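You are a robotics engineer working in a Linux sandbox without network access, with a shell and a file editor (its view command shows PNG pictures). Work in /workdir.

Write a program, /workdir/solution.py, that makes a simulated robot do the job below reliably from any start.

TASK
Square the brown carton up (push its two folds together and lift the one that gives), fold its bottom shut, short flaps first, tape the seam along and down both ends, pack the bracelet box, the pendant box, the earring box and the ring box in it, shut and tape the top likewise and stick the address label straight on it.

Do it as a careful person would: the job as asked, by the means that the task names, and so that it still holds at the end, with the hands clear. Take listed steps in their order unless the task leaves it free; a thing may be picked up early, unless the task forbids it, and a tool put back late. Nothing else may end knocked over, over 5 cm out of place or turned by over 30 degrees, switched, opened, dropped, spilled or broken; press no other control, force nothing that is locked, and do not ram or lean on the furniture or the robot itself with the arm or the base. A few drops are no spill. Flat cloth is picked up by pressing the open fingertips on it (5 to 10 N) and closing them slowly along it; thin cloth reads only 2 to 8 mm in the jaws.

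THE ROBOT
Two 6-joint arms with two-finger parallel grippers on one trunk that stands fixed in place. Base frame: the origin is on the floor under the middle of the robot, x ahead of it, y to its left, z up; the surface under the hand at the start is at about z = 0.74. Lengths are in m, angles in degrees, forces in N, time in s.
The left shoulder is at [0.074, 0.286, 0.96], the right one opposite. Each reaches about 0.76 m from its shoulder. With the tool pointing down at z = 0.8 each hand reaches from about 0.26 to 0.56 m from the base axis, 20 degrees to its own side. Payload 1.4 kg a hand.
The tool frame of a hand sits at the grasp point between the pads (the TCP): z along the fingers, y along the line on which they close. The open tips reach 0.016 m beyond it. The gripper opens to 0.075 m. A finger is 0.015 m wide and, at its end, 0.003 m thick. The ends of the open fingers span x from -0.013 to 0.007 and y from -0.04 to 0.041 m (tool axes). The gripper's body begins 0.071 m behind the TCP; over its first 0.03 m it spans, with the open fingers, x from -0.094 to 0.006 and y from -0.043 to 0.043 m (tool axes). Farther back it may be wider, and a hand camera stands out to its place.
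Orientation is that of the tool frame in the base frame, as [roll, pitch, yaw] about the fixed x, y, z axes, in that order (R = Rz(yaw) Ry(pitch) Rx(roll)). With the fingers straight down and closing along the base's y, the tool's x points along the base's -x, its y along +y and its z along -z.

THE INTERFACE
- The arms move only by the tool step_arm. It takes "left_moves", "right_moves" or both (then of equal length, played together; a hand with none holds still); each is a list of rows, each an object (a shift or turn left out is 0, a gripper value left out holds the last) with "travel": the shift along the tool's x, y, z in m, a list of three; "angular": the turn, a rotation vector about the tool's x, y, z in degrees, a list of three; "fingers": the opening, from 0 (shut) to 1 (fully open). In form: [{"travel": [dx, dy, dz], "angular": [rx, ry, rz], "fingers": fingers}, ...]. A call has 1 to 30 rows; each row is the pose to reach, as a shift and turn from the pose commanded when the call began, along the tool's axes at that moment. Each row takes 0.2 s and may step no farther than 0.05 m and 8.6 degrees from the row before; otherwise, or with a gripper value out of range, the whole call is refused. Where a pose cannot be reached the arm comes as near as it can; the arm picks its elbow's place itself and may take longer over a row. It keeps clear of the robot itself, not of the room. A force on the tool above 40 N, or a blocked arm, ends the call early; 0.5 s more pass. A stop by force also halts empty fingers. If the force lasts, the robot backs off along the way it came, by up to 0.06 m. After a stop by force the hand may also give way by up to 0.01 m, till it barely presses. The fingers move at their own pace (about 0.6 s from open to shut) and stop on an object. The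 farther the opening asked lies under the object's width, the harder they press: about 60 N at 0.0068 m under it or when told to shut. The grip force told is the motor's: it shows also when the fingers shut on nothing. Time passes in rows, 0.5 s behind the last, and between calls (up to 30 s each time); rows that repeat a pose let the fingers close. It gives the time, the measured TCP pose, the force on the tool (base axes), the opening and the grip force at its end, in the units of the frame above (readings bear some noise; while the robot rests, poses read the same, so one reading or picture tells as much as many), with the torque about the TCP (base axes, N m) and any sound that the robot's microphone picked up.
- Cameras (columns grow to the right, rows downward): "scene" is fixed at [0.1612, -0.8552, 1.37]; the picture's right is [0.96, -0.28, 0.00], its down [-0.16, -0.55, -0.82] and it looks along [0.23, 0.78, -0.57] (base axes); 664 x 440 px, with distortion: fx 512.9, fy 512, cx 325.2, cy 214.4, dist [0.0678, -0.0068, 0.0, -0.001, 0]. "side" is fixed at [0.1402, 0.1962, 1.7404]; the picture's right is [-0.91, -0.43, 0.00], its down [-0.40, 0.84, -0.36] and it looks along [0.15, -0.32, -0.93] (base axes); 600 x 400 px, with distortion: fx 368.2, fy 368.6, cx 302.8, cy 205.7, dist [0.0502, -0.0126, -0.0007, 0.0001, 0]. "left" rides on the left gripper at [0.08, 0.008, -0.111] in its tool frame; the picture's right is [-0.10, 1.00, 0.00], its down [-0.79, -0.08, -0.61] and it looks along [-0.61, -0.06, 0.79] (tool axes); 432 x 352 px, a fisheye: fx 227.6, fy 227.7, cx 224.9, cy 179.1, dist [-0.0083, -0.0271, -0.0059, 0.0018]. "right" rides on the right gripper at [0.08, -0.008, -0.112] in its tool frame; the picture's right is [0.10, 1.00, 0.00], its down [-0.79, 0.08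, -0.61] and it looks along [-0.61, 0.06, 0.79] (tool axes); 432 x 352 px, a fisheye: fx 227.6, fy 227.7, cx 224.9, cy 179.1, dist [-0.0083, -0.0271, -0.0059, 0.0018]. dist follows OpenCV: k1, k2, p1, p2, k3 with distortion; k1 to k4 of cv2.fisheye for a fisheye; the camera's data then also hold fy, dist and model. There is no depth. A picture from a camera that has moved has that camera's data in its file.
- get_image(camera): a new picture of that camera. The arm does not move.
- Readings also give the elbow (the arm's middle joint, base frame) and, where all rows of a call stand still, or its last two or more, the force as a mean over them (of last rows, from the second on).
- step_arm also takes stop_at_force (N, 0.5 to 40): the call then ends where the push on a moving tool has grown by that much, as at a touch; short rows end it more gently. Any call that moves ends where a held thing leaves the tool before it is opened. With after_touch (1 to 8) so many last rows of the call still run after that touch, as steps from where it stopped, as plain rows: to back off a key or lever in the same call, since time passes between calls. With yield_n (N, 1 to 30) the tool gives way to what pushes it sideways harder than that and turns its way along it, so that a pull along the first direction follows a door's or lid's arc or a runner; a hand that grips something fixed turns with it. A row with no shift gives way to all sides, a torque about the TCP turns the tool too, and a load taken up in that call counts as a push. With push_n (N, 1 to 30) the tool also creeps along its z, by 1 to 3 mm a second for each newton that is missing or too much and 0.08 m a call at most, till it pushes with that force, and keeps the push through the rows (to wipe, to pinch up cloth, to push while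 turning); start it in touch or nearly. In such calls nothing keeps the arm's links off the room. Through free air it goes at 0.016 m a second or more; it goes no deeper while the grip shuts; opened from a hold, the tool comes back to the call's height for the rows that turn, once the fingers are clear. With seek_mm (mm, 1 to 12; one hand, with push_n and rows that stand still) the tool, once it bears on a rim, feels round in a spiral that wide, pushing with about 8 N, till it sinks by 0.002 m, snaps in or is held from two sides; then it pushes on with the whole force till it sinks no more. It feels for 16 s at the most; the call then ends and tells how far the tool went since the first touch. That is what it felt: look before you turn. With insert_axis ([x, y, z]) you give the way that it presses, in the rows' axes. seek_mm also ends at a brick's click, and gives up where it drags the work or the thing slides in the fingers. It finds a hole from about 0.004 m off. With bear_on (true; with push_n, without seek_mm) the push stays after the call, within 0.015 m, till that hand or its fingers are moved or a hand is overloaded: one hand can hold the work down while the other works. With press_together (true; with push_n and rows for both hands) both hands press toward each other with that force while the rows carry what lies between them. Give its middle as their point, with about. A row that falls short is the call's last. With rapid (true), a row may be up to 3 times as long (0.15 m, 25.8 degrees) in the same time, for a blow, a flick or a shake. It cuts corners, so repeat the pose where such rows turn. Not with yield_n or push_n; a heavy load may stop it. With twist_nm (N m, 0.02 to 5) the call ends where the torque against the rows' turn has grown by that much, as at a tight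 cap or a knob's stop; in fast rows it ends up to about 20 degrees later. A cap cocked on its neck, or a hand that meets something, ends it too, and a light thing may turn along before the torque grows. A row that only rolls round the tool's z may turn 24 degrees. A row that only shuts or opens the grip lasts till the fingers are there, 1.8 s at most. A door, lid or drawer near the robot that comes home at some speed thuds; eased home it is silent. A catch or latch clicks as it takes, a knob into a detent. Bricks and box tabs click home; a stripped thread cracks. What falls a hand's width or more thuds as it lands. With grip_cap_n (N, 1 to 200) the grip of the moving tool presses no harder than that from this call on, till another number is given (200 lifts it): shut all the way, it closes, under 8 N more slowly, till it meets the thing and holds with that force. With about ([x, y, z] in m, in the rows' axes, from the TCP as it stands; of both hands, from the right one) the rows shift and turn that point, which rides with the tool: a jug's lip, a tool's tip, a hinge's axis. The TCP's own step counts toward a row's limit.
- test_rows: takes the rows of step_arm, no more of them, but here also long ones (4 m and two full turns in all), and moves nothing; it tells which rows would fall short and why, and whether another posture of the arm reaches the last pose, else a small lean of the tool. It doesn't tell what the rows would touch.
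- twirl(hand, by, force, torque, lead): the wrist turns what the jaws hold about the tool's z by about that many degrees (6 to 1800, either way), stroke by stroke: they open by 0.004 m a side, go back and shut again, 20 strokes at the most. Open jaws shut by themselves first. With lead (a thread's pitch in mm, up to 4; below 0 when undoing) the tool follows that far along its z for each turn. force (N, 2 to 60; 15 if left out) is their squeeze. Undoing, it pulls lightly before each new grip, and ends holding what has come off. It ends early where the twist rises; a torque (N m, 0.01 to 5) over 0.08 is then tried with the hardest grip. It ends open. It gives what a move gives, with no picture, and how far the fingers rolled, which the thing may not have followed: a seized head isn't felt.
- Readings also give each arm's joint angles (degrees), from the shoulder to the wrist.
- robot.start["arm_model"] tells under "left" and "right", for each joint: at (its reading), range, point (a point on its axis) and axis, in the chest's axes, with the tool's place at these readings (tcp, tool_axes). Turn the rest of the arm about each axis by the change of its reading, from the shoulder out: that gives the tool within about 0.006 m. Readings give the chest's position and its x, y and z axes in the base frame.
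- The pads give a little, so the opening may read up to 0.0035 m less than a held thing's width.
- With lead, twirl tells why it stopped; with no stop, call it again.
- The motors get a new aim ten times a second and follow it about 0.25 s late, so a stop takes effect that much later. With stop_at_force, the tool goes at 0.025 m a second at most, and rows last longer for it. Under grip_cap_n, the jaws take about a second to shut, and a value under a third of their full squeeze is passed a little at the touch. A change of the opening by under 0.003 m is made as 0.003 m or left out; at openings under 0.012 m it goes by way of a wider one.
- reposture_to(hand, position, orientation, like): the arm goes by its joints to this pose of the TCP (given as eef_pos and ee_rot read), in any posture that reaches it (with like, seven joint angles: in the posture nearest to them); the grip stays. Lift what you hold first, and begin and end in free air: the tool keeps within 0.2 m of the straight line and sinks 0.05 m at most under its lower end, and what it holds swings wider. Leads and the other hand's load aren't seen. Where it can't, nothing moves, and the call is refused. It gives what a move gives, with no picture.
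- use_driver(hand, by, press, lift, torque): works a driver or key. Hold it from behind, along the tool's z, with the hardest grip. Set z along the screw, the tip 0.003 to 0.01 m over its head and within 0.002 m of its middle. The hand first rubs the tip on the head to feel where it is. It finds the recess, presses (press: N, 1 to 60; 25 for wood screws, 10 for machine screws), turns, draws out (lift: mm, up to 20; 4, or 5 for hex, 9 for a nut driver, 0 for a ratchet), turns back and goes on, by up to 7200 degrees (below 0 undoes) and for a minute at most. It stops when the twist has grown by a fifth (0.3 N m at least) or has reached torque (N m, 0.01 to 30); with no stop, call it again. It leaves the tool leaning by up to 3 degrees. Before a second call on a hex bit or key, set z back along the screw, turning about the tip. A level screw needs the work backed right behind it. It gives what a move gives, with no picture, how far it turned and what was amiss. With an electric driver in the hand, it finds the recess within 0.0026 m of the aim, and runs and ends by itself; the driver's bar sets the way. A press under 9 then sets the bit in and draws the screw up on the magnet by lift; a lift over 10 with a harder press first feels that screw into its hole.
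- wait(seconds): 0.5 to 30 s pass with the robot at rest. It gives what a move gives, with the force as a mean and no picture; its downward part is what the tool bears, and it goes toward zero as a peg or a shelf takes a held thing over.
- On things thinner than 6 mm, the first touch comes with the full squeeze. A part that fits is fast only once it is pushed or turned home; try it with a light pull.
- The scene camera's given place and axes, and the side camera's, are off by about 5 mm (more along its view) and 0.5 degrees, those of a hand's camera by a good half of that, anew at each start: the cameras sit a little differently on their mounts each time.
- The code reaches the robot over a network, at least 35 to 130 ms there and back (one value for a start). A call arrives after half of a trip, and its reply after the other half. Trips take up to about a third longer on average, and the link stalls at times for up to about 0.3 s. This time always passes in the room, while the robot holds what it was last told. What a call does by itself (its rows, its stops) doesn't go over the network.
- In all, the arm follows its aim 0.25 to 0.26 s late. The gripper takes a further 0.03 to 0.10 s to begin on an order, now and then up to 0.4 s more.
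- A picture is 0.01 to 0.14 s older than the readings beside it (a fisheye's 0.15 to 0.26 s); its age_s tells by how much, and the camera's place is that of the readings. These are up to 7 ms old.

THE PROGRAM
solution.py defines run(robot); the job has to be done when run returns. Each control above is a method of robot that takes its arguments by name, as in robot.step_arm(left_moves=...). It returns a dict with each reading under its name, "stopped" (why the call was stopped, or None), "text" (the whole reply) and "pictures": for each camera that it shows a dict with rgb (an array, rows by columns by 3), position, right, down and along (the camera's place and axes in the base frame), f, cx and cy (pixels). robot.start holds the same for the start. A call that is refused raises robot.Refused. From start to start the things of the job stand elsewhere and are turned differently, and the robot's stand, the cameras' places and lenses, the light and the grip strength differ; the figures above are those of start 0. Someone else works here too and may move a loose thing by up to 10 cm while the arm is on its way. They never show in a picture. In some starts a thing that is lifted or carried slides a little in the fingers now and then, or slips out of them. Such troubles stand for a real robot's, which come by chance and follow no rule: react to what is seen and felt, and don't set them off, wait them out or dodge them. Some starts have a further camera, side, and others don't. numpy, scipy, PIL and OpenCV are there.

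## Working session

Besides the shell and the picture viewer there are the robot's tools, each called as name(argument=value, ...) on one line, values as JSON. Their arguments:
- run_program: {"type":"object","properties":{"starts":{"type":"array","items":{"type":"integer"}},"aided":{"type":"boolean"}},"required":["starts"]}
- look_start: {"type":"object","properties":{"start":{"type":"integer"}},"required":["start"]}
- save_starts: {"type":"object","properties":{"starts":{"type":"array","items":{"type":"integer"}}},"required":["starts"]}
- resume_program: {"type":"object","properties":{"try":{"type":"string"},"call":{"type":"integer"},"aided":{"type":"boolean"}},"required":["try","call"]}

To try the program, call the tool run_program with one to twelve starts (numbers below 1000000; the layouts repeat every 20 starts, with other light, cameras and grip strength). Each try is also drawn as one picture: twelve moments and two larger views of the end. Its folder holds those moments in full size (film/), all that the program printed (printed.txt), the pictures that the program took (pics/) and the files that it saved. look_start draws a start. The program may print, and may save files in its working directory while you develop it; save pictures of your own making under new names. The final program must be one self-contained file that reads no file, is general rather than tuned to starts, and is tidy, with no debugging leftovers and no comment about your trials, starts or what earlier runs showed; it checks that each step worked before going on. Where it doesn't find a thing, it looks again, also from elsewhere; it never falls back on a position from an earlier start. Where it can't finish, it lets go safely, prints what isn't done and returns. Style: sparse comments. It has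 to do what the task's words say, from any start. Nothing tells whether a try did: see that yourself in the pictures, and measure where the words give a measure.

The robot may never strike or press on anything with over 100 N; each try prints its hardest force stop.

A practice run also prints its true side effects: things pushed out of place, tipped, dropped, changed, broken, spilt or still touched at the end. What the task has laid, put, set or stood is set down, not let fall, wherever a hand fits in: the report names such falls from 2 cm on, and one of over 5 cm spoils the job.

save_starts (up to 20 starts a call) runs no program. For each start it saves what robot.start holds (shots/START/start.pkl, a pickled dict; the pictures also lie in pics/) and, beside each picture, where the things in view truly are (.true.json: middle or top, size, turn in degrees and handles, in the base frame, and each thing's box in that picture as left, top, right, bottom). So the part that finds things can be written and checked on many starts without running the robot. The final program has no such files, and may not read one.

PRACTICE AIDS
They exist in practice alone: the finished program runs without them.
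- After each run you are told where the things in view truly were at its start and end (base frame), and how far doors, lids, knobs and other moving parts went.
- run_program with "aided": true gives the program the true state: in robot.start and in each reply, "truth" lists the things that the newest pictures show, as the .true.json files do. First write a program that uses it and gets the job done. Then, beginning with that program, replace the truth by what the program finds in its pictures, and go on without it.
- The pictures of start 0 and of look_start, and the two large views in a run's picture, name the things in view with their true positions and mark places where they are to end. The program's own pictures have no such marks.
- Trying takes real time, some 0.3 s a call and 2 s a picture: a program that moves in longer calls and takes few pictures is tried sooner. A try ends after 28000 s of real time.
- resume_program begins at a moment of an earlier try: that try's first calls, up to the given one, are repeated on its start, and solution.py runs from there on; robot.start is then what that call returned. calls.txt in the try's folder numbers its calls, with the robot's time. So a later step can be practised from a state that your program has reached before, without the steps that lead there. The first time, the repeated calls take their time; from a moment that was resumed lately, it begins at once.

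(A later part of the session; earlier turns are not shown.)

```bash
cd /workdir; cat src/room.py src/bench.py src/survey.py
```

```text
PLATFORM = solid(frame(p=(-0.04, 0, 0.43)), 0.43, 1.0, 0.89)
TABLETOP = solid(frame(p=(0.6, 0, TABLE - 0.05)), 1.0, 2.0, 0.1)
SKINS = {w: skin(hand_shape(w)) for w in (0.0, 0.03, 0.055, 0.075)}
PARKS = dict(left=[vec(-27, -5, 108, 77, 63, -18), vec(-78, -28, 110, 76, 48, -90)],
             right=[vec(-25, -12, 82, 72, 64, -80), vec(-80, -30, 118, 66, 46, -92)])


def hand_skin(opening, behind=-1.0):
    pts = SKINS[min(SKINS, key=lambda w: abs(w - opening))]
    return pts[pts[:, 2] < -behind]


def arm_balls(links):
    """Centres of balls, 0.04 in radius, along the forearm and round the wrist."""
    forearm = [links[..., 2, :] + s * (links[..., 3, :] - links[..., 2, :]) for s in (0, 0.25, 0.5, 0.75)]
    return np.concatenate([np.stack(forearm, -2), links[..., 3:, :]], -2)


def other(hand):
    return HANDS[1 - HANDS.index(hand)]


def choose(options, gaps, what):
    """The option that leaves the most room (m)."""
    require(len(gaps) and np.max(gaps) > -0.004, f'there is no room to {what}')
    return options[int(np.argmax(gaps))]


def easiest(room, poses, free, what, opening=0.03):
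    """Of some paths for either hand, which leave free room at the carton, the one that leaves the most room in all."""
    poses, free = poses[free > 0], free[free > 0]
    require(len(poses), f'there is no room to {what}')
    gaps = [np.minimum(room.ease(hand, poses, opening, room.solids('carton')).min(1), free) for hand in HANDS]
    return choose([{hand: poses[g.argmax()]} for hand, g in zip(HANDS, gaps)], [g.max() for g in gaps], what)


class Room:
    """What is known to stand where, and ways for the arms between it."""

    def __init__(self, arms):
        self.arms, self.things, self.held = arms, {}, {}
        self.load = dict.fromkeys(HANDS, np.zeros((0, 3)))
        work = block(np.linspace(0.3, 0.53, 5), np.linspace(-0.35, 0.2, 8), (0.75, 0.9))
        hidden = lambda hand, q: sum(hits(T[:3, 3], work, self.arm(hand, q)).mean() for T in arms.fixed.values())
        self.parking = {h: far if hidden(h, far) < hidden(h, near) - 0.12 else near for h, (near, far) in PARKS.items()}

    def solids(self, *skip):
        return [s for name, thing in self.things.items() if name not in skip for s in thing.bulk()]

    def attach(self, hand, thing, grip):
        """Notes that a hand holds a thing; grip is the tool's pose seen from it."""
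        self.things.pop(thing.name, None)
        self.held[hand], self.load[hand] = (thing, grip), at(inv(grip), skin(thing.extent()))

    def detach(self, hand):
        """Notes that what a hand held now lies on the table under it."""
        thing, grip = self.held.pop(hand)
        T = self.arms.pose(hand) @ inv(grip)
        self.things[thing.name] = thing.moved(on_table(*T[:2, 3], yaw_of(T)))
        self.load[hand], self.arms.load[hand] = np.zeros((0, 3)), (0.0, Z)

    def arm(self, hand, q=None, opening=None):
        """Blocks round an arm and what it holds."""
        T, links = self.arms.kin[hand].posed(self.arms.aim[hand] if q is None else q)
        pieces = hand_shape(self.arms.width(hand) if opening is None else opening)
        blocks = [around(T, p) for p in pieces + [self.load[hand]] if len(p)]
        for i, j in ((0, 1), (2, 3), (3, 4), (4, 5)):
            link = links[j] - links[i]
            blocks.append(solid(tool((links[i] + links[j]) / 2, link, Y + 0.3 * X), 0.07, 0.07, np.linalg.norm(link) + 0.07))
        return blocks

    def gaps(self, hand, q, opening, solids, work=(), behind=0.02):
        """Room (m) at joint angles: to limits, robot, solids, and, but for the fingertips, to table and work."""
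        kin = self.arms.kin[hand]
        T, links = kin.posed(q)
        motors = q - self.arms.offset[hand]
        slack = np.minimum(motors - kin.limits[:, 0], kin.limits[:, 1] - motors).min(-1)
        whole, rest = np.vstack([hand_skin(opening), self.load[hand]]), hand_skin(opening, behind)
        return np.min([slack / 250, gap_to(carried(T, whole), solids).min(-1),
                       gap_to(carried(kin.posed(motors)[0], hand_skin(opening)) - kin.base, [PLATFORM]).min(-1) + 0.005,
                       gap_to(carried(T, rest), [TABLETOP, *work]).min(-1),
                       gap_to(arm_balls(links), [TABLETOP, *solids, *work], 0.1).min(-1) - 0.04,
                       gap_to(arm_balls(links), [PLATFORM], 0.1).min(-1) - 0.025], axis=0)

    def ease(self, hand, T, opening, solids, work=(), behind=0.02):
        """As gaps, for poses; those out of reach are not looked into."""
        q, slack = self.arms.solve(hand, T)
        gap = slack / 250
        gap[slack > 0] = np.minimum(gap[slack > 0], self.gaps(hand, q[slack > 0], opening, solids, work, behind))
        return gap

    def route(self, hand, goal, opening, margin=0.035):
        """Joint angles to pass on a short way to goal that keeps off everything."""
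        arms, start = self.arms, self.arms.aim[hand]
        solids = self.solids() + self.arm(other(hand)) + [TABLETOP]
        ends = arms.kin[hand].posed(np.array([start, goal]))[0]
        moves = [(up * Z - back * T[:3, 2], T) for T in ends for up, back in ((0.05, 0), (0.12, 0), (0.2, 0), (0, 0.05), (0.06, 0.08))]
        near, slack = arms.solve(hand, np.array([shifted(T, d) for d, T in moves]))
        rng = np.random.default_rng(0)
        mix = rng.uniform(0, 1, (120, 1)) * (goal - start) + start + rng.normal(0, 1, (120, 6)) * (12, 14, 14, 20, 12, 12) - (0, 15, 0, 10, 0, 0)
        nodes = np.vstack([near[slack > 1], PARKS[hand][0], mix])
        nodes = np.vstack([start, goal, nodes[self.gaps(hand, nodes, opening, solids) > 0.01][:45]])
        weight = vec(1.3, 1.3, 1, 0.7, 0.7, 0.4)
        cost = np.linalg.norm((nodes[:, None] - nodes) * weight, axis=-1) + 8
        tight = np.minimum(self.gaps(hand, nodes[:2], opening, solids), margin) - 0.003
        known = {}
        for _ in range(250):
            before = dijkstra(cost, indices=1, return_predecessors=True)[1]
            way = [0]
            for _ in nodes:
                if way[-1] != 1:
                    way.append(before[way[-1]])
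            fresh = [(i, j) for i, j in zip(way, way[1:]) if (min(i, j), max(i, j)) not in known]
            if not fresh:
                break
            for i, j in fresh:
                q = np.linspace(nodes[i], nodes[j], 3 + int(cost[i, j] / 4))
                away = np.linalg.norm((q[:, None] - nodes[:2]) * weight, axis=-1)
                short = np.minimum(margin, (tight + away / 1500).min(1)) - self.gaps(hand, q, opening, solids)
                known[min(i, j), max(i, j)] = short.max()
                cost[i, j] = cost[j, i] = cost[i, j] + 20000 * max(short.max(), 0)
        worst = max(known.get((min(i, j), max(i, j)), 1.0) for i, j in zip(way, way[1:]))
        require(worst < margin - 0.005, f'the {hand} arm finds no free way')
        return list(nodes[way[1:]])

    def travel(self, hand, goal, fingers=None, rate=45.0):
        """Takes an arm through free air to a pose or to joint angles."""
        arms = self.arms
        q = goal if goal.ndim == 1 else arms.solve(hand, goal)[0]
        opening = max(arms.width(hand), fingers or 0)
        arms.swing(rate, fingers, hold=1, **{hand: self.route(hand, q, opening)})

    def park(self, hands=HANDS):
        for hand in hands:
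            if np.abs(self.arms.aim[hand] - self.parking[hand]).max() > 3:
                self.travel(hand, self.parking[hand], rate=55)
def sure(thing):
    return thing.share > 0.55 and thing.colour > 0.35 and thing.doubt < 0.006


def merit(thing):
    return thing.share + 0.7 * thing.colour


class Bench(Room):
    """A room that is kept up to date from pictures."""

    def __init__(self, arms):
        super().__init__(arms)
        self.table_colours, self.latest, self.stations = {}, {}, {}
        self.inland = np.where((GRID[..., 0] > 0.2) & (GRID[..., 0] < 0.7), 1.0, 0.0)

    def develop(self, view):
        usual = self.table_colours.get(view.name, vec(-0.01, -0.09, 4.8))
        view.colours, self.table_colours[view.name] = colours(view, robot_mask(self.arms, view), usual)
        view.tints = {}
        return view

    def pictures(self, *hands, every=False):
        """Views from the fixed cameras and those of some hands, which count most; new ones only if time has passed."""
        views, now = [], self.arms.reply['time']
        for camera in [*self.arms.fixed, *(HANDS if every else hands)]:
            if self.latest.get(camera, (None,))[0] != now:
                self.latest[camera] = now, self.develop(self.arms.look(camera))
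            views.append(self.latest[camera][1])
            views[-1].doubt = 0.6 if camera in hands else 1.5
        return views

    def map_table(self, views):
        """Works out how far each spot lies inside the table's free top."""
        covered = gap_to(GRID + 0.005 * Z, self.solids()) < 0.012
        top = ndimage.binary_fill_holes(ndimage.binary_closing((tint_at(views, 'table', GRID[:, :, None]) > 0.45) | covered))
        self.inland = 0.01 * (ndimage.distance_transform_edt(top) - ndimage.distance_transform_edt(~top)) - 0.005

    def inside(self, pts):
        cells = np.moveaxis((pts - GRID[0, 0])[..., :2] / 0.01, -1, 0)
        return ndimage.map_coordinates(self.inland, cells, order=1, mode='nearest')

    def hiding(self, name):
        """Blocks that may hide the named thing."""
        held = [s for hand, (thing, grip) in self.held.items() if thing.name != name
                for s in thing.moved(self.arms.pose(hand) @ inv(grip)).bulk()]
        return held + self.solids(name, *['feeder'] * (name == 'label'), *['label'] * (name == 'carton'))

    def search(self, guesses, views, radius=2.0):
        """The best match for any of some guesses at one thing, within radius of where they put it."""
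        others, spots = self.hiding(guesses[0].name), GRID[self.inland > -0.03]
        spots = spots[gap_to(spots + 0.005 * Z, others) > 0.01]
        for guess in list(guesses):
            near = spots[np.linalg.norm(spots - guess.T[:3, 3], axis=1) < radius]
            guesses = [*guesses, *(hunt(guess, views, near) if len(near) else ())]
        return max((fit(guess, views, others) for guess in guesses), key=merit)

    def vantages(self, hand, pts, count, seed=0):
        """Varied postures, well above the table, from which a hand's camera sees some points."""
        arms, middle = self.arms, pts.mean(0)
        view = View(arms.robot.start['pictures'][hand])
        view.name, view.hands, view.T = hand, {hand: (None, 0.075)}, arms.mount[hand]
        shown = np.pad(~robot_mask(arms, view)[15:-15, 15:-15], 15)
        bearing = np.degrees(np.arctan2(*(middle - arms.kin[hand].points[0])[1::-1])) * arms.kin[hand].axes[0, 2]
        q = np.random.default_rng(seed).uniform((bearing - 35, -5, 50, 15, 50, -85), (bearing + 15, 55, 120, 82, 130, 85), (3000, 6))
        corners = carried(arms.kin[hand].posed(q)[0], np.vstack(hand_shape(0.075)))
        low, high = corners.min(1), corners.max(1)
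        q = q[(np.abs(low[:, 2] - 0.922 - 0.3 * (middle[2] - TABLE)) < 0.047) & (low[:, 0] > 0.17) & (high[:, 0] < min(middle[0] + 0.17, 0.64))]
        q = q[self.gaps(hand, q, 0.075, self.solids() + self.arm(other(hand))) > 0.02]
        if not len(q):
            return []
        cameras = arms.kin[hand].posed(q)[0] @ arms.mount[hand]
        seen = pixels(shown, view.project(carried(np.linalg.inv(cameras), pts), np.eye(4))).mean(1)
        pool = q[np.argsort(0.5 * np.linalg.norm(cameras[:, :3, 3] - middle, axis=1) - seen)[:max(count, len(q) // 5)]]
        chosen = [pool[0]]
        for _ in range(count - 1):
            gap = np.min([np.linalg.norm((pool - q) / vec(15, 20, 25, 20, 20, 50), axis=1) for q in chosen], axis=0)
            chosen.append(pool[gap.argmax()])
        return sorted(chosen, key=lambda q: q[5])

    def look_round(self, pts, seed):
        """Views of some points from new places, and then with the arms out of the way."""
        views, free = [], [hand for hand in HANDS if hand not in self.held]
        self.park(free)
        for hand in free:
            for q in self.vantages(hand, pts, 2, seed):
                self.travel(hand, q)
                views.append(self.develop(self.arms.look(hand)))
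            self.park([hand])
        return views + self.pictures(every=True)

    def glimpse(self, name, *hands):
        """Whether a thing is about where and as it is believed to be; the belief is refined if so."""
        for every in (False, True):
            found = fit(self.things[name], self.pictures(*hands, every=every), self.hiding(name))
            if sure(found) and (every or found.share > 0.75 and found.doubt < 0.003):
                self.things[name] = found
                return True
        return False

    def see(self, name, *hands, instead=()):
        """Finds a thing where it is believed to be, else nearby or as one of instead, else from other viewpoints."""
        guesses = [self.things[name], *instead]
        if self.glimpse(name, *hands) and self.things[name].share > 0.75:
            return self.things[name]
        found = self.search(guesses, self.pictures(*hands, every=True), 0.13)
        for seed, pts in enumerate((at(guesses[0].T, cuboid((0.2, 0.2, 0))), GRID[15:50:8, 15:95:10].reshape(-1, 3))):
            if not sure(found):
                found = self.search(guesses, self.look_round(pts, seed))
        require(sure(found), f'the {name} cannot be found')
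        self.things[name] = found
        return found

    def approach(self, name, plan, opening):
        """Goes to the first poses of the paths that plan gives for a thing, looks again, and follows it if it has moved."""
        arms = self.arms
        for _ in range(4):
            planned = self.things[name]
            paths = plan(planned)
            self.park([hand for hand in HANDS if hand not in paths and hand not in self.held])
            for hand, path in paths.items():
                self.travel(hand, path[0], None if hand in self.held else opening)
            arms.settle(*paths)
            seen = self.see(name, *paths)
            if close(seen.T, planned.T, 0.015, 7) and all(close(arms.told(h), p[0], 0.002, 1) for h, p in paths.items()):
                return seen, {hand: [seen.T @ inv(planned.T) @ T for T in path] for hand, path in paths.items()}
        raise Failed(f'the {name} does not stay where it was seen')

    def seen_grip(self, hand):
        """How a hand is seen to hold its thing, which may have slid or turned between the pads."""
        (thing, grip), T = self.held[hand], self.arms.pose(hand)
        found = fit(thing.moved(T @ inv(grip)), self.pictures(hand), [], T @ frame(turn(X, 90)))
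        return inv(found.T) @ T if sure(found) else grip
def find_flat(room):
    """The flat carton, roughly, from cameras that are not calibrated yet."""
    arms, views = room.arms, []
    for _ in range(3):
        views += room.pictures(every=True)
        for view in views:
            view.doubt = 15 if view.name in HANDS else 3
        flat = room.search([Lying(on_table(0.4, -0.1, -90), 2)], views)
        if flat.share > 0.55 and flat.colour > 0.5:
            return flat.moved(flat.T, [2])
        arms.swing(hold=1, **{hand: (arms.aim[hand] + room.parking[hand]) / 2 for hand in HANDS})
    raise Failed('the carton cannot be found')


def survey(room):
    """Calibrates arms and cameras on the flat carton, and returns the pictures taken for it."""
    arms = room.arms
    flat = room.things['carton'] = find_flat(room)
    arms.swing(fingers=0.075, hold=1, **room.parking)
    pts, dirs = flat_outline()
    before = room.pictures()
    views = list(before)
    for hand in HANDS:
        for q in room.vantages(hand, at(flat.T, pts[::6]), 7):
            arms.swing(**{hand: q}, hold=1)
            views.append(arms.look(hand))
            arms.learn(hand)
        arms.swing(**{hand: room.parking[hand]}, hold=1)
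    then, now = (fit(flat, pictures, []).T for pictures in (before, room.pictures()))
    require(close(then, now, 0.004, 1.5), 'the carton was moved meanwhile')
    images, F = [brownness(arms, view) for view in views], flat.T
    for reaches, least in (((30, 20, 12, 7, 4, 3), 0.6), ((12, 7, 4, 3), 0.5)):
        sightings = []
        for view, image in zip(views, images):
            T, information, share = locate_camera(arms.placed(view), image, at(F, pts), dirs @ F[:3, :3].T, reaches)
            if share > least and apart(T, view.T)[0] < 0.06:
                sightings.append((view.name, view.readings.get(view.name, [None])[0], inv(F) @ T, information))
        require(sightings, 'the carton is not seen well enough')
        F = calibrate(arms, sightings, F)
    require(all(sum(s[0] == hand for s in sightings) > 2 for hand in HANDS), 'the hands cannot be calibrated')
    room.things['carton'], room.latest = flat.moved(F), {}
    return [room.develop(arms.placed(view)) for view in views]


def take_stock(room):
    """Finds everything that the job needs."""
    views, somewhere = survey(room), on_table(0.4, 0.1, 0)
    views += room.pictures(*HANDS)
    for view in views:
        view.doubt = 1.5
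    room.map_table(views)
    for thing in [Gun('tape gun', on_table(0.4, -0.45, 0)), Label(somewhere, FEEDER)] + [Box(n, somewhere, s) for n, s in BOXES.items()]:
        found = room.search([thing], views)
        if not sure(found):
            views += room.look_round(at(thing.T, cuboid((0.3, 0.3, 0))), len(views))
            found = room.search([thing], views)
        require(sure(found), f'the {thing.name} cannot be found')
        room.things[thing.name] = found
        if thing.name == 'label':
            room.things['feeder'] = Feeder('feeder', found.T)
    room.map_table(views)
```

```bash
cd /workdir; cat src/boxes.py src/squaring.py src/turning.py
```

```text
# Place in the carton (x, y), height of release, and how the hand holds and leans the box (tilt, shift, lean).
SLOTS = {'bracelet box': (-0.03, 0.033, 0.008, 14, -0.006, 24), 'pendant box': (-0.045, -0.017, 0.018, 11, -0.006, -11),
         'earring box': (0.048, -0.021, 0.018, 10, -0.012, -11), 'ring box': (0.062, 0.028, 0.012, 21, -0.006, 24)}


def box_grip(box, yaw, tilt, shift, lean=0):
    """Tool pose, seen from a box, with the jaws across its upper half."""
    R = turn(X, lean) @ turn(Y, -tilt)
    return fingertip(frame(turn(Z, yaw)), (shift, 0, box.size[2] - 0.014), R @ -Z, R @ X)


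def box_turns(box):
    return range(0, 360, 90 if box.size[0] == box.size[1] else 180)


def packing_grips(box):
    return np.array([box_grip(box, yaw, *SLOTS[box.name][3:5]) for yaw in box_turns(box)])


def table_poses(poses):
    """From poses at a box on the table: those well above it, just above it and at it."""
    poses = np.repeat(poses[..., None, :, :], 3, -3)
    poses[..., 0, :3, 3] += 0.05 * Z - 0.02 * poses[..., 0, :3, 2]
    poses[..., 1, :3, 3] += 0.03 * Z
    return poses


def reachable(room, hand, poses, box):
    """Room for a hand at table poses (any leading shape) round a box."""
    return room.ease(hand, table_poses(poses), 0.075, room.solids(box.name), behind=0.0).min(-1)


def free_places(room, box, zone=()):
    """Poses for a box on the table, clear of other things and of zone, and how well the right hand could pack it from each."""
    places = np.array([on_table(x, y, yaw) for x in np.arange(0.235, 0.67, 0.025) for y in np.arange(-0.35, 0.28, 0.025)
                       for yaw in range(0, 180, 30)])
    pts = carried(places, skin(box.extent()))
    gun = [(T, half + 0.04) for T, half in room.things['tape gun'].bulk()]
    places = places[(gap_to(pts, [*room.solids(box.name), *gun, *zone]).min(-1) > 0.022) & (room.inside(pts).min(-1) > 0.015)]
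    return places, reachable(room, 'right', places[:, None] @ packing_grips(box), box).max(-1)


def relay_plan(room, box, places, worth):
    """The hand, its pose at the box, its grip and the place (of some, with their worth) that suit best to move a box."""
    places, worth = np.concatenate([places, places @ frame(turn(Z, 180))]), np.tile(worth, 2)
    shifts = np.unique(np.clip((-0.025, 0, 0.025), *max(box.size[0] / 2 - 0.028, 0) * vec(-1, 1)))
    holds = [(yaw, tilt, shift) for yaw in box_turns(box) for tilt in range(-50, 51, 10) for shift in shifts]
    leans, options, scores = (0, -12, 12, -24, 24), [], []
    for hand in HANDS:
        picks = np.array([[box.T @ box_grip(box, *hold, lean) for lean in leans] for hold in holds])
        gaps = np.minimum(reachable(room, hand, picks, box), 0.014) - np.abs(leans) / 5000
        gaps -= np.array([[abs(tilt) / 12000 + abs(shift) / 12] for _, tilt, shift in holds])
        for i in np.argsort(-gaps.max(1))[:8]:
            grip = box_grip(box, *holds[i])
            slack = room.arms.solve(hand, table_poses(places @ grip))[1].min(-1)
            ranked = np.argsort(-worth - np.minimum(slack / 250, 0.014))[:1 + (slack > 0).sum()]
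            likely = np.r_[ranked[:15], ranked[15::1 + len(ranked) // 25]]
            there = np.minimum(reachable(room, hand, places[likely] @ grip, box), gaps[i].max()) + worth[likely]
            options += [(hand, picks[i, gaps[i].argmax()], grip, place) for place in places[likely]]
            scores += list(there + 0.004)
    return choose(options, scores, f'move the {box.name}')


def take(room, name, plan):
    """Picks a box up; plan gives the hand, its pose, its grip and anything more, and what it last gave is returned."""
    arms, plans = room.arms, []

    def paths(box):
        plans.append(plan(box))
        return {plans[-1][0]: table_poses(plans[-1][1])}

    box, path = room.approach(name, paths, 0.075)
    hand, _, grip = plans[-1][:3]
    above, near, pose = path[hand]
    arms.go(**{hand: near}, speed=0.08, hold=1)
    arms.settle(hand)
    arms.go(**{hand: pose}, speed=0.05, hold=1)
    arms.grip(hand, 0, most=40)
    require(arms.holds(hand, box.size[1]), f'the {name} was missed')
    room.attach(hand, box, grip)
    arms.go(**{hand: above}, speed=0.08, hold=1)
    require(arms.holds(hand, box.size[1]), f'the {name} has slipped')
    return plans[-1]


def put(room, hand, place):
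    arms, (box, grip) = room.arms, room.held[hand]
    above, near, pose = table_poses(place @ grip)
    room.travel(hand, above)
    require(arms.holds(hand, box.size[1]), f'the {box.name} has slipped')
    sunk = TABLE - at(pose @ inv(room.seen_grip(hand)), box.extent()[0])[:, 2].min()
    pose = shifted(pose, max(sunk - 0.002, 0) * Z)
    arms.go(**{hand: shifted(pose, 0.015 * Z)}, speed=0.08, hold=1)
    arms.settle(hand)
    arms.go(**{hand: pose}, speed=0.04, hold=1)
    arms.grip(hand, 0.075)
    room.detach(hand)
    arms.go(**{hand: [near, above]}, speed=0.1, hold=1)


def relay(room, name, zone=(), for_packing=False):
    """Moves a box out of zone, and if it can be, or must be, to where the right hand can pack it from."""

    def plan(box):
        places, ease = free_places(room, box, zone)
        keep = ease > 0.008 if for_packing and (ease > 0.008).any() else ease > -1
        worth = (np.clip(ease, -0.01, 0.025) - 0.025) / 12 - np.linalg.norm(places[:, :2, 3] - box.T[:2, 3], axis=1) / 300
        return relay_plan(room, box, places[keep], worth[keep])

    hand, _, _, place = take(room, name, plan)
    put(room, hand, place)
    see_box(room, name, hand)


def movable(room, box, zone):
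    with suppress(Failed):
        return relay_plan(room, box, *(lambda places, ease: (places, 0 * ease))(*free_places(room, box, zone)))


def see_box(room, name, *hands):
    """Finds a box, on whichever face it lies."""
    a, b, c = BOXES[name]
    return room.see(name, *hands, instead=[Box(name, room.things[name].T, s) for s in ((a, b, c), (a, c, b), (b, c, a))])


def clear(room, zone):
    """Moves the boxes that lie in the way."""
    for name in [name for name in BOXES if name in room.things] * 2:
        box = room.things[name] if room.glimpse(name) else see_box(room, name)
        gap = gap_to(at(box.T, skin(box.extent(), 0.01)), zone).min()
        if gap < 0.006 and (gap < -0.012 or movable(room, box, zone)):
            relay(room, name, zone)


def stow(room):
    """Lowers the box in the right hand into the carton, leaning, so that hand and camera pass between the flaps."""
    arms, (box, grip) = room.arms, room.held['right']
    x, y, fall, tilt, shift, lean = SLOTS[box.name]
    place = frame(turn(X, lean) @ turn(Z, 90 - 90 * np.sign(x)), (x, y, 0)) @ frame(p=-box.size[2] / 2 * Z)
    place[2, 3] += FLOOR + fall - at(place, box.extent()[0])[:, 2].min()
    pose = place @ box_grip(box, 0, tilt, shift)
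    upright = tool(*(pose[:3, i] * (1, 0, 1) for i in (3, 2, 0)))
    way = [shifted(upright, 0.17 * Z), shifted(upright, 0.09 * Z), shifted(pose, 0.03 * Z), pose]
    carton, paths = room.approach('carton', lambda carton: dict(right=[carton.T @ T for T in way]), None)
    require(arms.holds('right', box.size[1]), f'the {box.name} has slipped')
    meant, held = (at(inv(carton.T) @ paths['right'][-1] @ inv(g), box.extent()[0]) for g in (grip, room.seen_grip('right')))
    slid = vec((meant - held)[:, 0].mean(), 0, max(meant[:, 2].min() - held[:, 2].min(), 0))
    require(np.abs(slid).max() < 0.016, f'the {box.name} has slid in the fingers')
    way = [shifted(T, carton.T[:3, :3] @ slid) for T in paths['right']]
    for T in way[1:3]:
        arms.go(right=T, speed=0.07, hold=1)
        arms.correct('right')
    arms.go(right=way[3], speed=0.04, hold=1)
    require(close(arms.pose('right'), way[3], 0.014, 6), f'the {box.name} does not go in')
    arms.grip('right', box.size[1] + 0.008)
    room.detach('right')
    del room.things[box.name]
    arms.go(right=way[2], speed=0.06)
    arms.go(right=way[1::-1], speed=0.1, hold=1)


def in_carton(room, name):
    """Whether the right hand, which is over the carton, sees the named box in it."""
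    spots = at(room.things['carton'].T, block(np.arange(-0.08, 0.081, 0.01), np.arange(-0.05, 0.051, 0.01), (0.035,)))
    view = room.pictures('right')[-1]
    return np.nansum(pixels(tint(view, name), view.project(spots)) > 0.4) >= 4


def pack(room, name):
    def plan(box):
        grips = packing_grips(box)
        grip = choose(grips, reachable(room, 'right', box.T @ grips, box), f'take the {name}')
        return 'right', box.T @ grip, grip

    if name in room.things:
        box = see_box(room, name)
        for _ in range(3):
            if reachable(room, 'right', box.T @ packing_grips(box), box).max() < 0.005:
                relay(room, name, for_packing=True)
                box = room.things[name]
        take(room, name, plan)
        stow(room)
        if not in_carton(room, name):
            room.things[name] = box
            raise Failed(f'the {name} is not in the carton')
STEEP, LEANING = (tool((0, 0, 0), (0.3, b, -1), (-1, 0.15, 0)) for b in (0.42, 0.8))
NAIL = max(block((-0.005, 0.007), (-0.0025, 0.0025), (0.016,)), key=lambda p: at(STEEP, p) @ (0, 1, -0.5))


def pin(F, a, b, z, T=STEEP):
    """The left hand's pose that puts the leading corner of its shut fingers at a place on the lying carton F."""
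    return F @ shifted(T, vec(a, b, z) - at(T, NAIL))


def lever(F, a, z, b=-0.095, ahead=0.1):
    return fingertip(F, (a, b, z), (-0.5, ahead, -1), -Y)


def arc(F, angle, *where):
    """The right hand's pose that holds the right wall up at an angle."""
    r, out = np.interp(angle, (40, 90), (0.126, 0.115)), np.interp(angle, (40, 90), (0, 0.005))
    c, s = np.cos(np.radians(angle)), np.sin(np.radians(angle))
    return lever(F, 0.1 + r * c + out * s, 0.003 + r * s - out * c, *where)


def squaring_room(room, F):
    """Room for both hands, and for the carton, if it is squared at F."""
    fixed = room.solids('carton', *BOXES)
    left = [pin(F, 0, -0.15, 0.01), pin(F, 0, -0.135, 0), pin(F, 0, -0.135, 0.022, LEANING), pin(F, 0, -0.11, 0.004, LEANING),
            pin(F, -0.04, -0.135, 0.03, LEANING), pin(F, -0.04, -0.15, 0.1, LEANING)]
    right = [lever(F, 0.255, 0.06), lever(F, 0.25, 0.002), arc(F, 50), arc(F, 115), arc(F, 40, -0.02, 0.2), arc(F, 140, -0.02, 0.2)]
    swept = at(F, np.vstack([Lying(F, skew).corners() for skew in (2, 140)]))
    return min(room.ease('left', np.array(left), 0, fixed).min(), room.ease('right', np.array(right), 0, fixed).min(),
               gap_to(swept, fixed).min() - 0.005, room.inside(at(F, [(0, -0.135, 0)]))[0] + 0.01,
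               lifting_plan(room, Lying(F, 90), room.stations['packing'], fixed)[0])


def drag(room, goal, force=8.0):
    """Slides the flat carton to goal under the open fingertips of one hand."""

    def plan(carton):
        turns = [turn(Z, bearing) @ turn(Y, lean) for bearing in range(0, 360, 15) for lean in (-25, -12, 0, 12, 25)]
        grips = np.array([fingertip(np.eye(4), (a, 0, 0.009), R @ -Z, R @ -X) for a in (0.04, 0.07, 0.1) for R in turns])
        poses = np.array([blend(carton.T, goal, s) for s in (0, 0, 0.33, 0.67, 1, 1)]) @ grips[:, None]
        poses[:, (0, -1), 2, 3] += 0.05
        return easiest(room, poses, 0.012 - np.abs(grips[:, 0, 3] - 0.07) / 20, 'drag the carton', 0.075)

    arms = room.arms
    carton, paths = room.approach('carton', plan, 0.075)
    (hand, path), = paths.items()
    arms.go(**{hand: shifted(path[1], 0.015 * Z)}, speed=0.06, hold=1)
    arms.settle(hand)
    arms.go(**{hand: path[1]}, speed=0.04, hold=1)
    arms.press(**{hand: force})
    arms.go(**{hand: path[2:5]}, speed=0.04, hold=1, push={hand: force * (0.4 * unit(path[4][:3, 3] - path[1][:3, 3]) - Z)})
    room.things['carton'] = carton.moved(goal)
    arms.press(**{hand: 0})
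    arms.go(**{hand: path[5]}, speed=0.08, hold=1)


def make_room(room):
    """Moves boxes, and if need be the flat carton, so that it can be squared and then stood at the stations."""
    for _ in range(4):
        carton = room.see('carton')
        F, goal = carton.T, None
        if squaring_room(room, F) < 0.003:
            goals = np.array([on_table(*g) for g in block((0.45, 0.465, 0.48), np.arange(-0.22, 0, 0.015), range(-105, -74, 5))])
            goals = goals[gap_to(carried(goals, skin(carton.extent())), room.solids('carton', *BOXES)).min(-1) > 0.012]
            gaps = vec(*[squaring_room(room, T) for T in goals])
            boxes = np.array([at(room.things[name].T, room.things[name].extent()[0]) for name in BOXES])
            cost = [np.hypot(*apart(F, T) / vec(40, 8000)) + 0.003 * (gap_to(boxes, carton.moved(T).bulk()).min(1) < 0.006).sum() for T in goals]
            if gaps.max(initial=-1) > squaring_room(room, F) + 0.003:
                goal = choose(goals, np.minimum(gaps, 0.012) - cost + 0.004, 'square the carton')
        there = F if goal is None else goal
        swept = [solid(there @ P, *size) for P, size in plates(140)]
        swept += [s for k in (0.5, 1) if goal is not None for s in carton.moved(blend(F, goal, k)).bulk()]
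        clear(room, swept + [solid(there @ frame(p=(0.04, -0.13, 0)), 0.2, 0.05, 0.06)] + station_zone(room))
        if goal is None:
            return
        drag(room, goal)
    raise Failed('the carton does not come to where it can be squared')


def prise_open(room, lower):
    """Pins the lower layer by the ledge that its flap shows, pushes the right fold in and lifts it."""
    arms = room.arms
    carton, _ = room.approach('carton', lambda c: dict(left=[pin(c.T, 0, -0.135, 0.06)], right=[lever(c.T, 0.255, 0.06)]), 0.0)
    F = carton.T
    nail = lambda: at(inv(F) @ arms.pose('left'), NAIL)
    arms.go(left=pin(F, 0, -0.135, 0.03), right=lever(F, 0.255, 0.03), speed=0.08, hold=1)
    arms.go(left=pin(F, 0, -0.135, -0.002), right=lever(F, 0.25, 0.002), speed=0.03, hold=1)
    table = nail()[2] - 0.002 - lower
    for s in (-0.035, -0.012, 0.008):
        arms.go(left=pin(F, 0, -0.1175 + 0.9 * s, table + 0.007 - 0.3 * s), speed=0.025, hold=1)
        if s == -0.012:
            arms.correct('left')
    arms.go(left=pin(F, 0, -0.107, table), speed=0.02, hold=1)
    arms.go(left=pin(F, 0, nail()[1], table + 0.002), speed=0.02, hold=2, push=dict(left=-12 * Z))
    F = F @ frame(p=(0, nail()[1] + 0.116, 0))
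    for T in (lever(F, 0.228, 0.003), arc(F, 8), arc(F, 20), arc(F, 32)):
        arms.go(right=T, speed=0.025, hold=1)
    room.things['carton'] = carton.moved(F, [30])
    opened = room.glimpse('carton', 'right') and room.things['carton'].settings[0] > 15
    if opened:
        arms.go(left=pin(F, 0, -0.116, table + 0.002, LEANING), spin=15, hold=1)
        arms.go(right=[arc(F, a) for a in range(35, 116, 5)], speed=0.08, hold=1)
        arms.wait(5)
    end = 35 if opened else 2
    arms.go(right=[arc(F, a) for a in np.linspace(115 if opened else 32, end, 12)], speed=0.08, hold=1)
    let_go(room, F)
    room.things['carton'] = carton.moved(F, [54 if opened else 2])


def let_go(room, F):
    arms = room.arms
    arms.press(left=0)
    left, right = (arms.told(hand) for hand in HANDS)
    arms.go(left=[shifted(left, F[:3, :3] @ d) for d in ((0, -0.02, 0.015), (0, -0.04, 0.1))],
            right=[shifted(right, F[:3, :3] @ d) for d in ((0.02, 0, 0), (0.04, 0, 0.06))], speed=0.08, hold=1)


def overfold(room):
    """Pins the lower flap and holds the walls far past square for a while, so that they spring back to square."""
    arms, first = room.arms, room.things['carton'].settings[0] - 15
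    carton, _ = room.approach('carton', lambda c: dict(left=[pin(c.T, -0.04, -0.15, 0.1, LEANING)],
                                                       right=[shifted(arc(c.T, first, -0.02, 0.2), 0.1 * Z)]), 0.0)
    F = carton.T
    arms.go(left=pin(F, -0.04, -0.135, 0.03, LEANING), speed=0.1, hold=1)
    arms.go(left=pin(F, -0.04, -0.108, 0.022, LEANING), right=arc(F, first, -0.02, 0.2), speed=0.08, hold=1)
    arms.go(left=pin(F, -0.04, -0.108, 0.007, LEANING), speed=0.03, hold=2, push=dict(left=-12 * Z))
    arms.go(right=[arc(F, a, -0.02, 0.2) for a in np.linspace(first, 140, 20)], speed=0.1, hold=1)
    arms.wait(15)
    arms.go(right=[arc(F, a, -0.02, 0.2) for a in range(135, 69, -5)], speed=0.08, hold=1)
    let_go(room, F)
    room.things['carton'] = carton.moved(F, [89])


def square(room):
    for lower in (0, 0, 0.002, -0.002, 0.001, -0.001, 0.003, 0):
        room.park()
        carton = room.see('carton', instead=[Lying(room.things['carton'].T, skew) for skew in (2, 30, 55, 85)])
        if carton.settings[0] > 82:
            return
        if carton.settings[0] > 25:
            overfold(room)
        else:
            make_room(room)
            prise_open(room, lower)
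    raise Failed('the carton does not stay square')
def resting(R, xy, ends, lift=0.0):
    """Pose of the carton's middle when it is turned by R and its lowest edge is lift above the table."""
    corners = block((-HALF[0], HALF[0]), ends, (-HALF[2], HALF[2])) @ R.T
    return frame(R, (*xy[:2], TABLE + lift - corners[:, 2].min()))


@lru_cache
def upper_flap_grips():
    """Grips on the upper long flap of the lying carton, seen from its middle, and the room that they leave to the rest."""
    parts = [solid(frame(p=(0, 0, -HALF[2])) @ T, *size) for T, size in plates()]
    grips = np.array([tool((a, -0.104, 0.0717), turn(Z, yaw) @ Y, side * turn(Z, yaw) @ X)
                      for a in np.arange(-0.06, 0.061, 0.015) for yaw in range(-60, 61, 10) for side in (1, -1)])
    free = np.minimum(gap_to(carried(grips, hand_skin(0.03)), parts[:6] + parts[8:]).min(-1),
                      gap_to(carried(grips, hand_skin(0.03, 0.049)), parts[6:8]).min(-1))
    return grips[free > 0.006], free[free > 0.006]


def lifting_plan(room, carton, station, solids):
    """Room, hand and poses to take the lying carton by its upper flap and stand it, mouth up, at a station."""
    depth = (LOW if carton.taped else HIGH) - 0.048
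    ends, edge = (-HALF[1], depth), frame(p=(0, depth, -HALF[2]))
    middle = carton.T @ frame(p=(WIDE / 2 * np.cos(np.radians(carton.settings[0])), 0, HALF[2]))
    first = middle @ edge @ frame(turn(X, -15)) @ inv(edge)
    yaw = yaw_of(carton.T) + wrap(yaw_of(station) - yaw_of(carton.T), 180)
    last = resting(turn(Z, yaw) @ turn(X, -90), station[:2, 3], ends)
    way = [resting(T[:3, :3], T[:2, 3], ends, 0.016) for T in (blend(first, last, s) for s in np.linspace(0.12, 1, 8))]
    grips, free = upper_flap_grips()
    grips = frame(p=X * WIDE / 2 * np.cos(np.radians(carton.settings[0]))) @ grips
    poses = np.array([first, first, first, *way, last, last]) @ grips[:, None]
    poses[:, :2, :3, 3] = (middle @ grips)[:, None, :3, 3]
    poses[:, 0, :3, 3] += 0.008 * Z - 0.06 * (middle @ grips)[:, :3, 2]
    poses[:, -1, :3, 3] += 0.05 * Z - 0.02 * poses[:, -1, :3, 2]
    gaps = {hand: np.minimum(room.ease(hand, poses, 0.03, solids).min(1), 2.5 * free) for hand in HANDS}
    hand = max(HANDS, key=lambda h: gaps[h].max())
    return gaps[hand].max(), hand, poses[gaps[hand].argmax()]


def postures(carton, taped):
    """The ways in which a carton that is being turned over may have come to rest."""
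    T = carton.T
    return [Lying(T, 88, taped), Lying(T @ frame(turn(Z, 180)), 88, taped), Standing(T, LOW if taped else HIGH)]


def stand_up(room, station, taped):
    arms = room.arms
    carton = room.see('carton', instead=postures(room.things['carton'], taped))
    if isinstance(carton, Standing):
        return

    def plan(carton):
        gap, hand, path = lifting_plan(room, carton, station, room.solids('carton'))
        return choose([{hand: path}], [gap], 'stand the carton up')

    carton, paths = room.approach('carton', plan, 0.03)
    (hand, path), = paths.items()
    arms.go(**{hand: path[1]}, speed=0.1)
    arms.go(**{hand: path[2]}, speed=0.06)
    arms.grip(hand, 0)
    require(arms.holds(hand, BOARD), 'the flap was missed')
    arms.go(**{hand: path[3:-2]}, speed=0.12, spin=25, hold=1)
    arms.go(**{hand: path[-2]}, speed=0.03, hold=1)
    room.things['carton'] = Standing(station, LOW if taped else HIGH)
    arms.grip(hand, 0.03)
    arms.go(**{hand: path[-1]}, speed=0.1)
    room.park()
    require(isinstance(room.see('carton', instead=postures(carton, taped)), Standing), 'the carton does not stand')


def landing(T):
    """The carton that stood at T, taped side up, once it has been drawn over."""
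    return Lying(T @ frame(turn(Z, 180), (0, -0.098, 0)), 88, taped=True)


def tipping_plan(room, T, solids):
    """Room and poses for two right fingertips that press on the carton's top, draw it over and let it slide down."""
    pivot, touch = T @ frame(p=(0, -HALF[2], 0)), vec(0, 0.024, HIGH)
    spots = [touch + 0.03 * Z] + [turn(X, a) @ touch for a in (0, 10, 20, 29, 37)]
    spots += [(0, -0.085, 0.125), (0, -0.09, 0.095), (0, -0.13, 0.12)]
    turns = [turn(X, lean) for lean in (45, 40, 50, 35, 30)]
    poses = np.array([[fingertip(pivot, p, R @ -Z, side * R @ Y) for p in spots] for R in turns for side in (1, -1)])
    gaps = np.minimum(room.ease('right', poses, 0.055, solids).min(1), 0.012)
    return gaps.max(), poses[gaps.argmax()]


def tip_over(room):
    def plan(carton):
        gap, path = tipping_plan(room, carton.T, room.solids('carton'))
        return choose([dict(right=path)], [gap], 'turn the carton over')

    arms = room.arms
    if isinstance(room.things['carton'], Lying):
        return
    standing, paths = room.approach('carton', plan, 0.055)
    path = paths['right']
    arms.go(right=blend(path[0], path[1], 0.5), speed=0.05, hold=1)
    arms.settle('right')
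    arms.go(right=path[1], speed=0.04, hold=2, push=dict(right=-4 * Z))
    for T, force in zip(path[2:], (4, 4, 3, 2, 0, 0, 0)):
        arms.go(right=T, speed=0.04, push=dict(right=-force * Z))
    room.things['carton'] = landing(standing.T)
    room.park()
    carton = room.see('carton', instead=[standing, Standing(room.things['carton'].T @ frame(turn(Z, 180)), LOW)])
    require(isinstance(carton, Lying) or carton.height == LOW, 'the carton did not go over')
```

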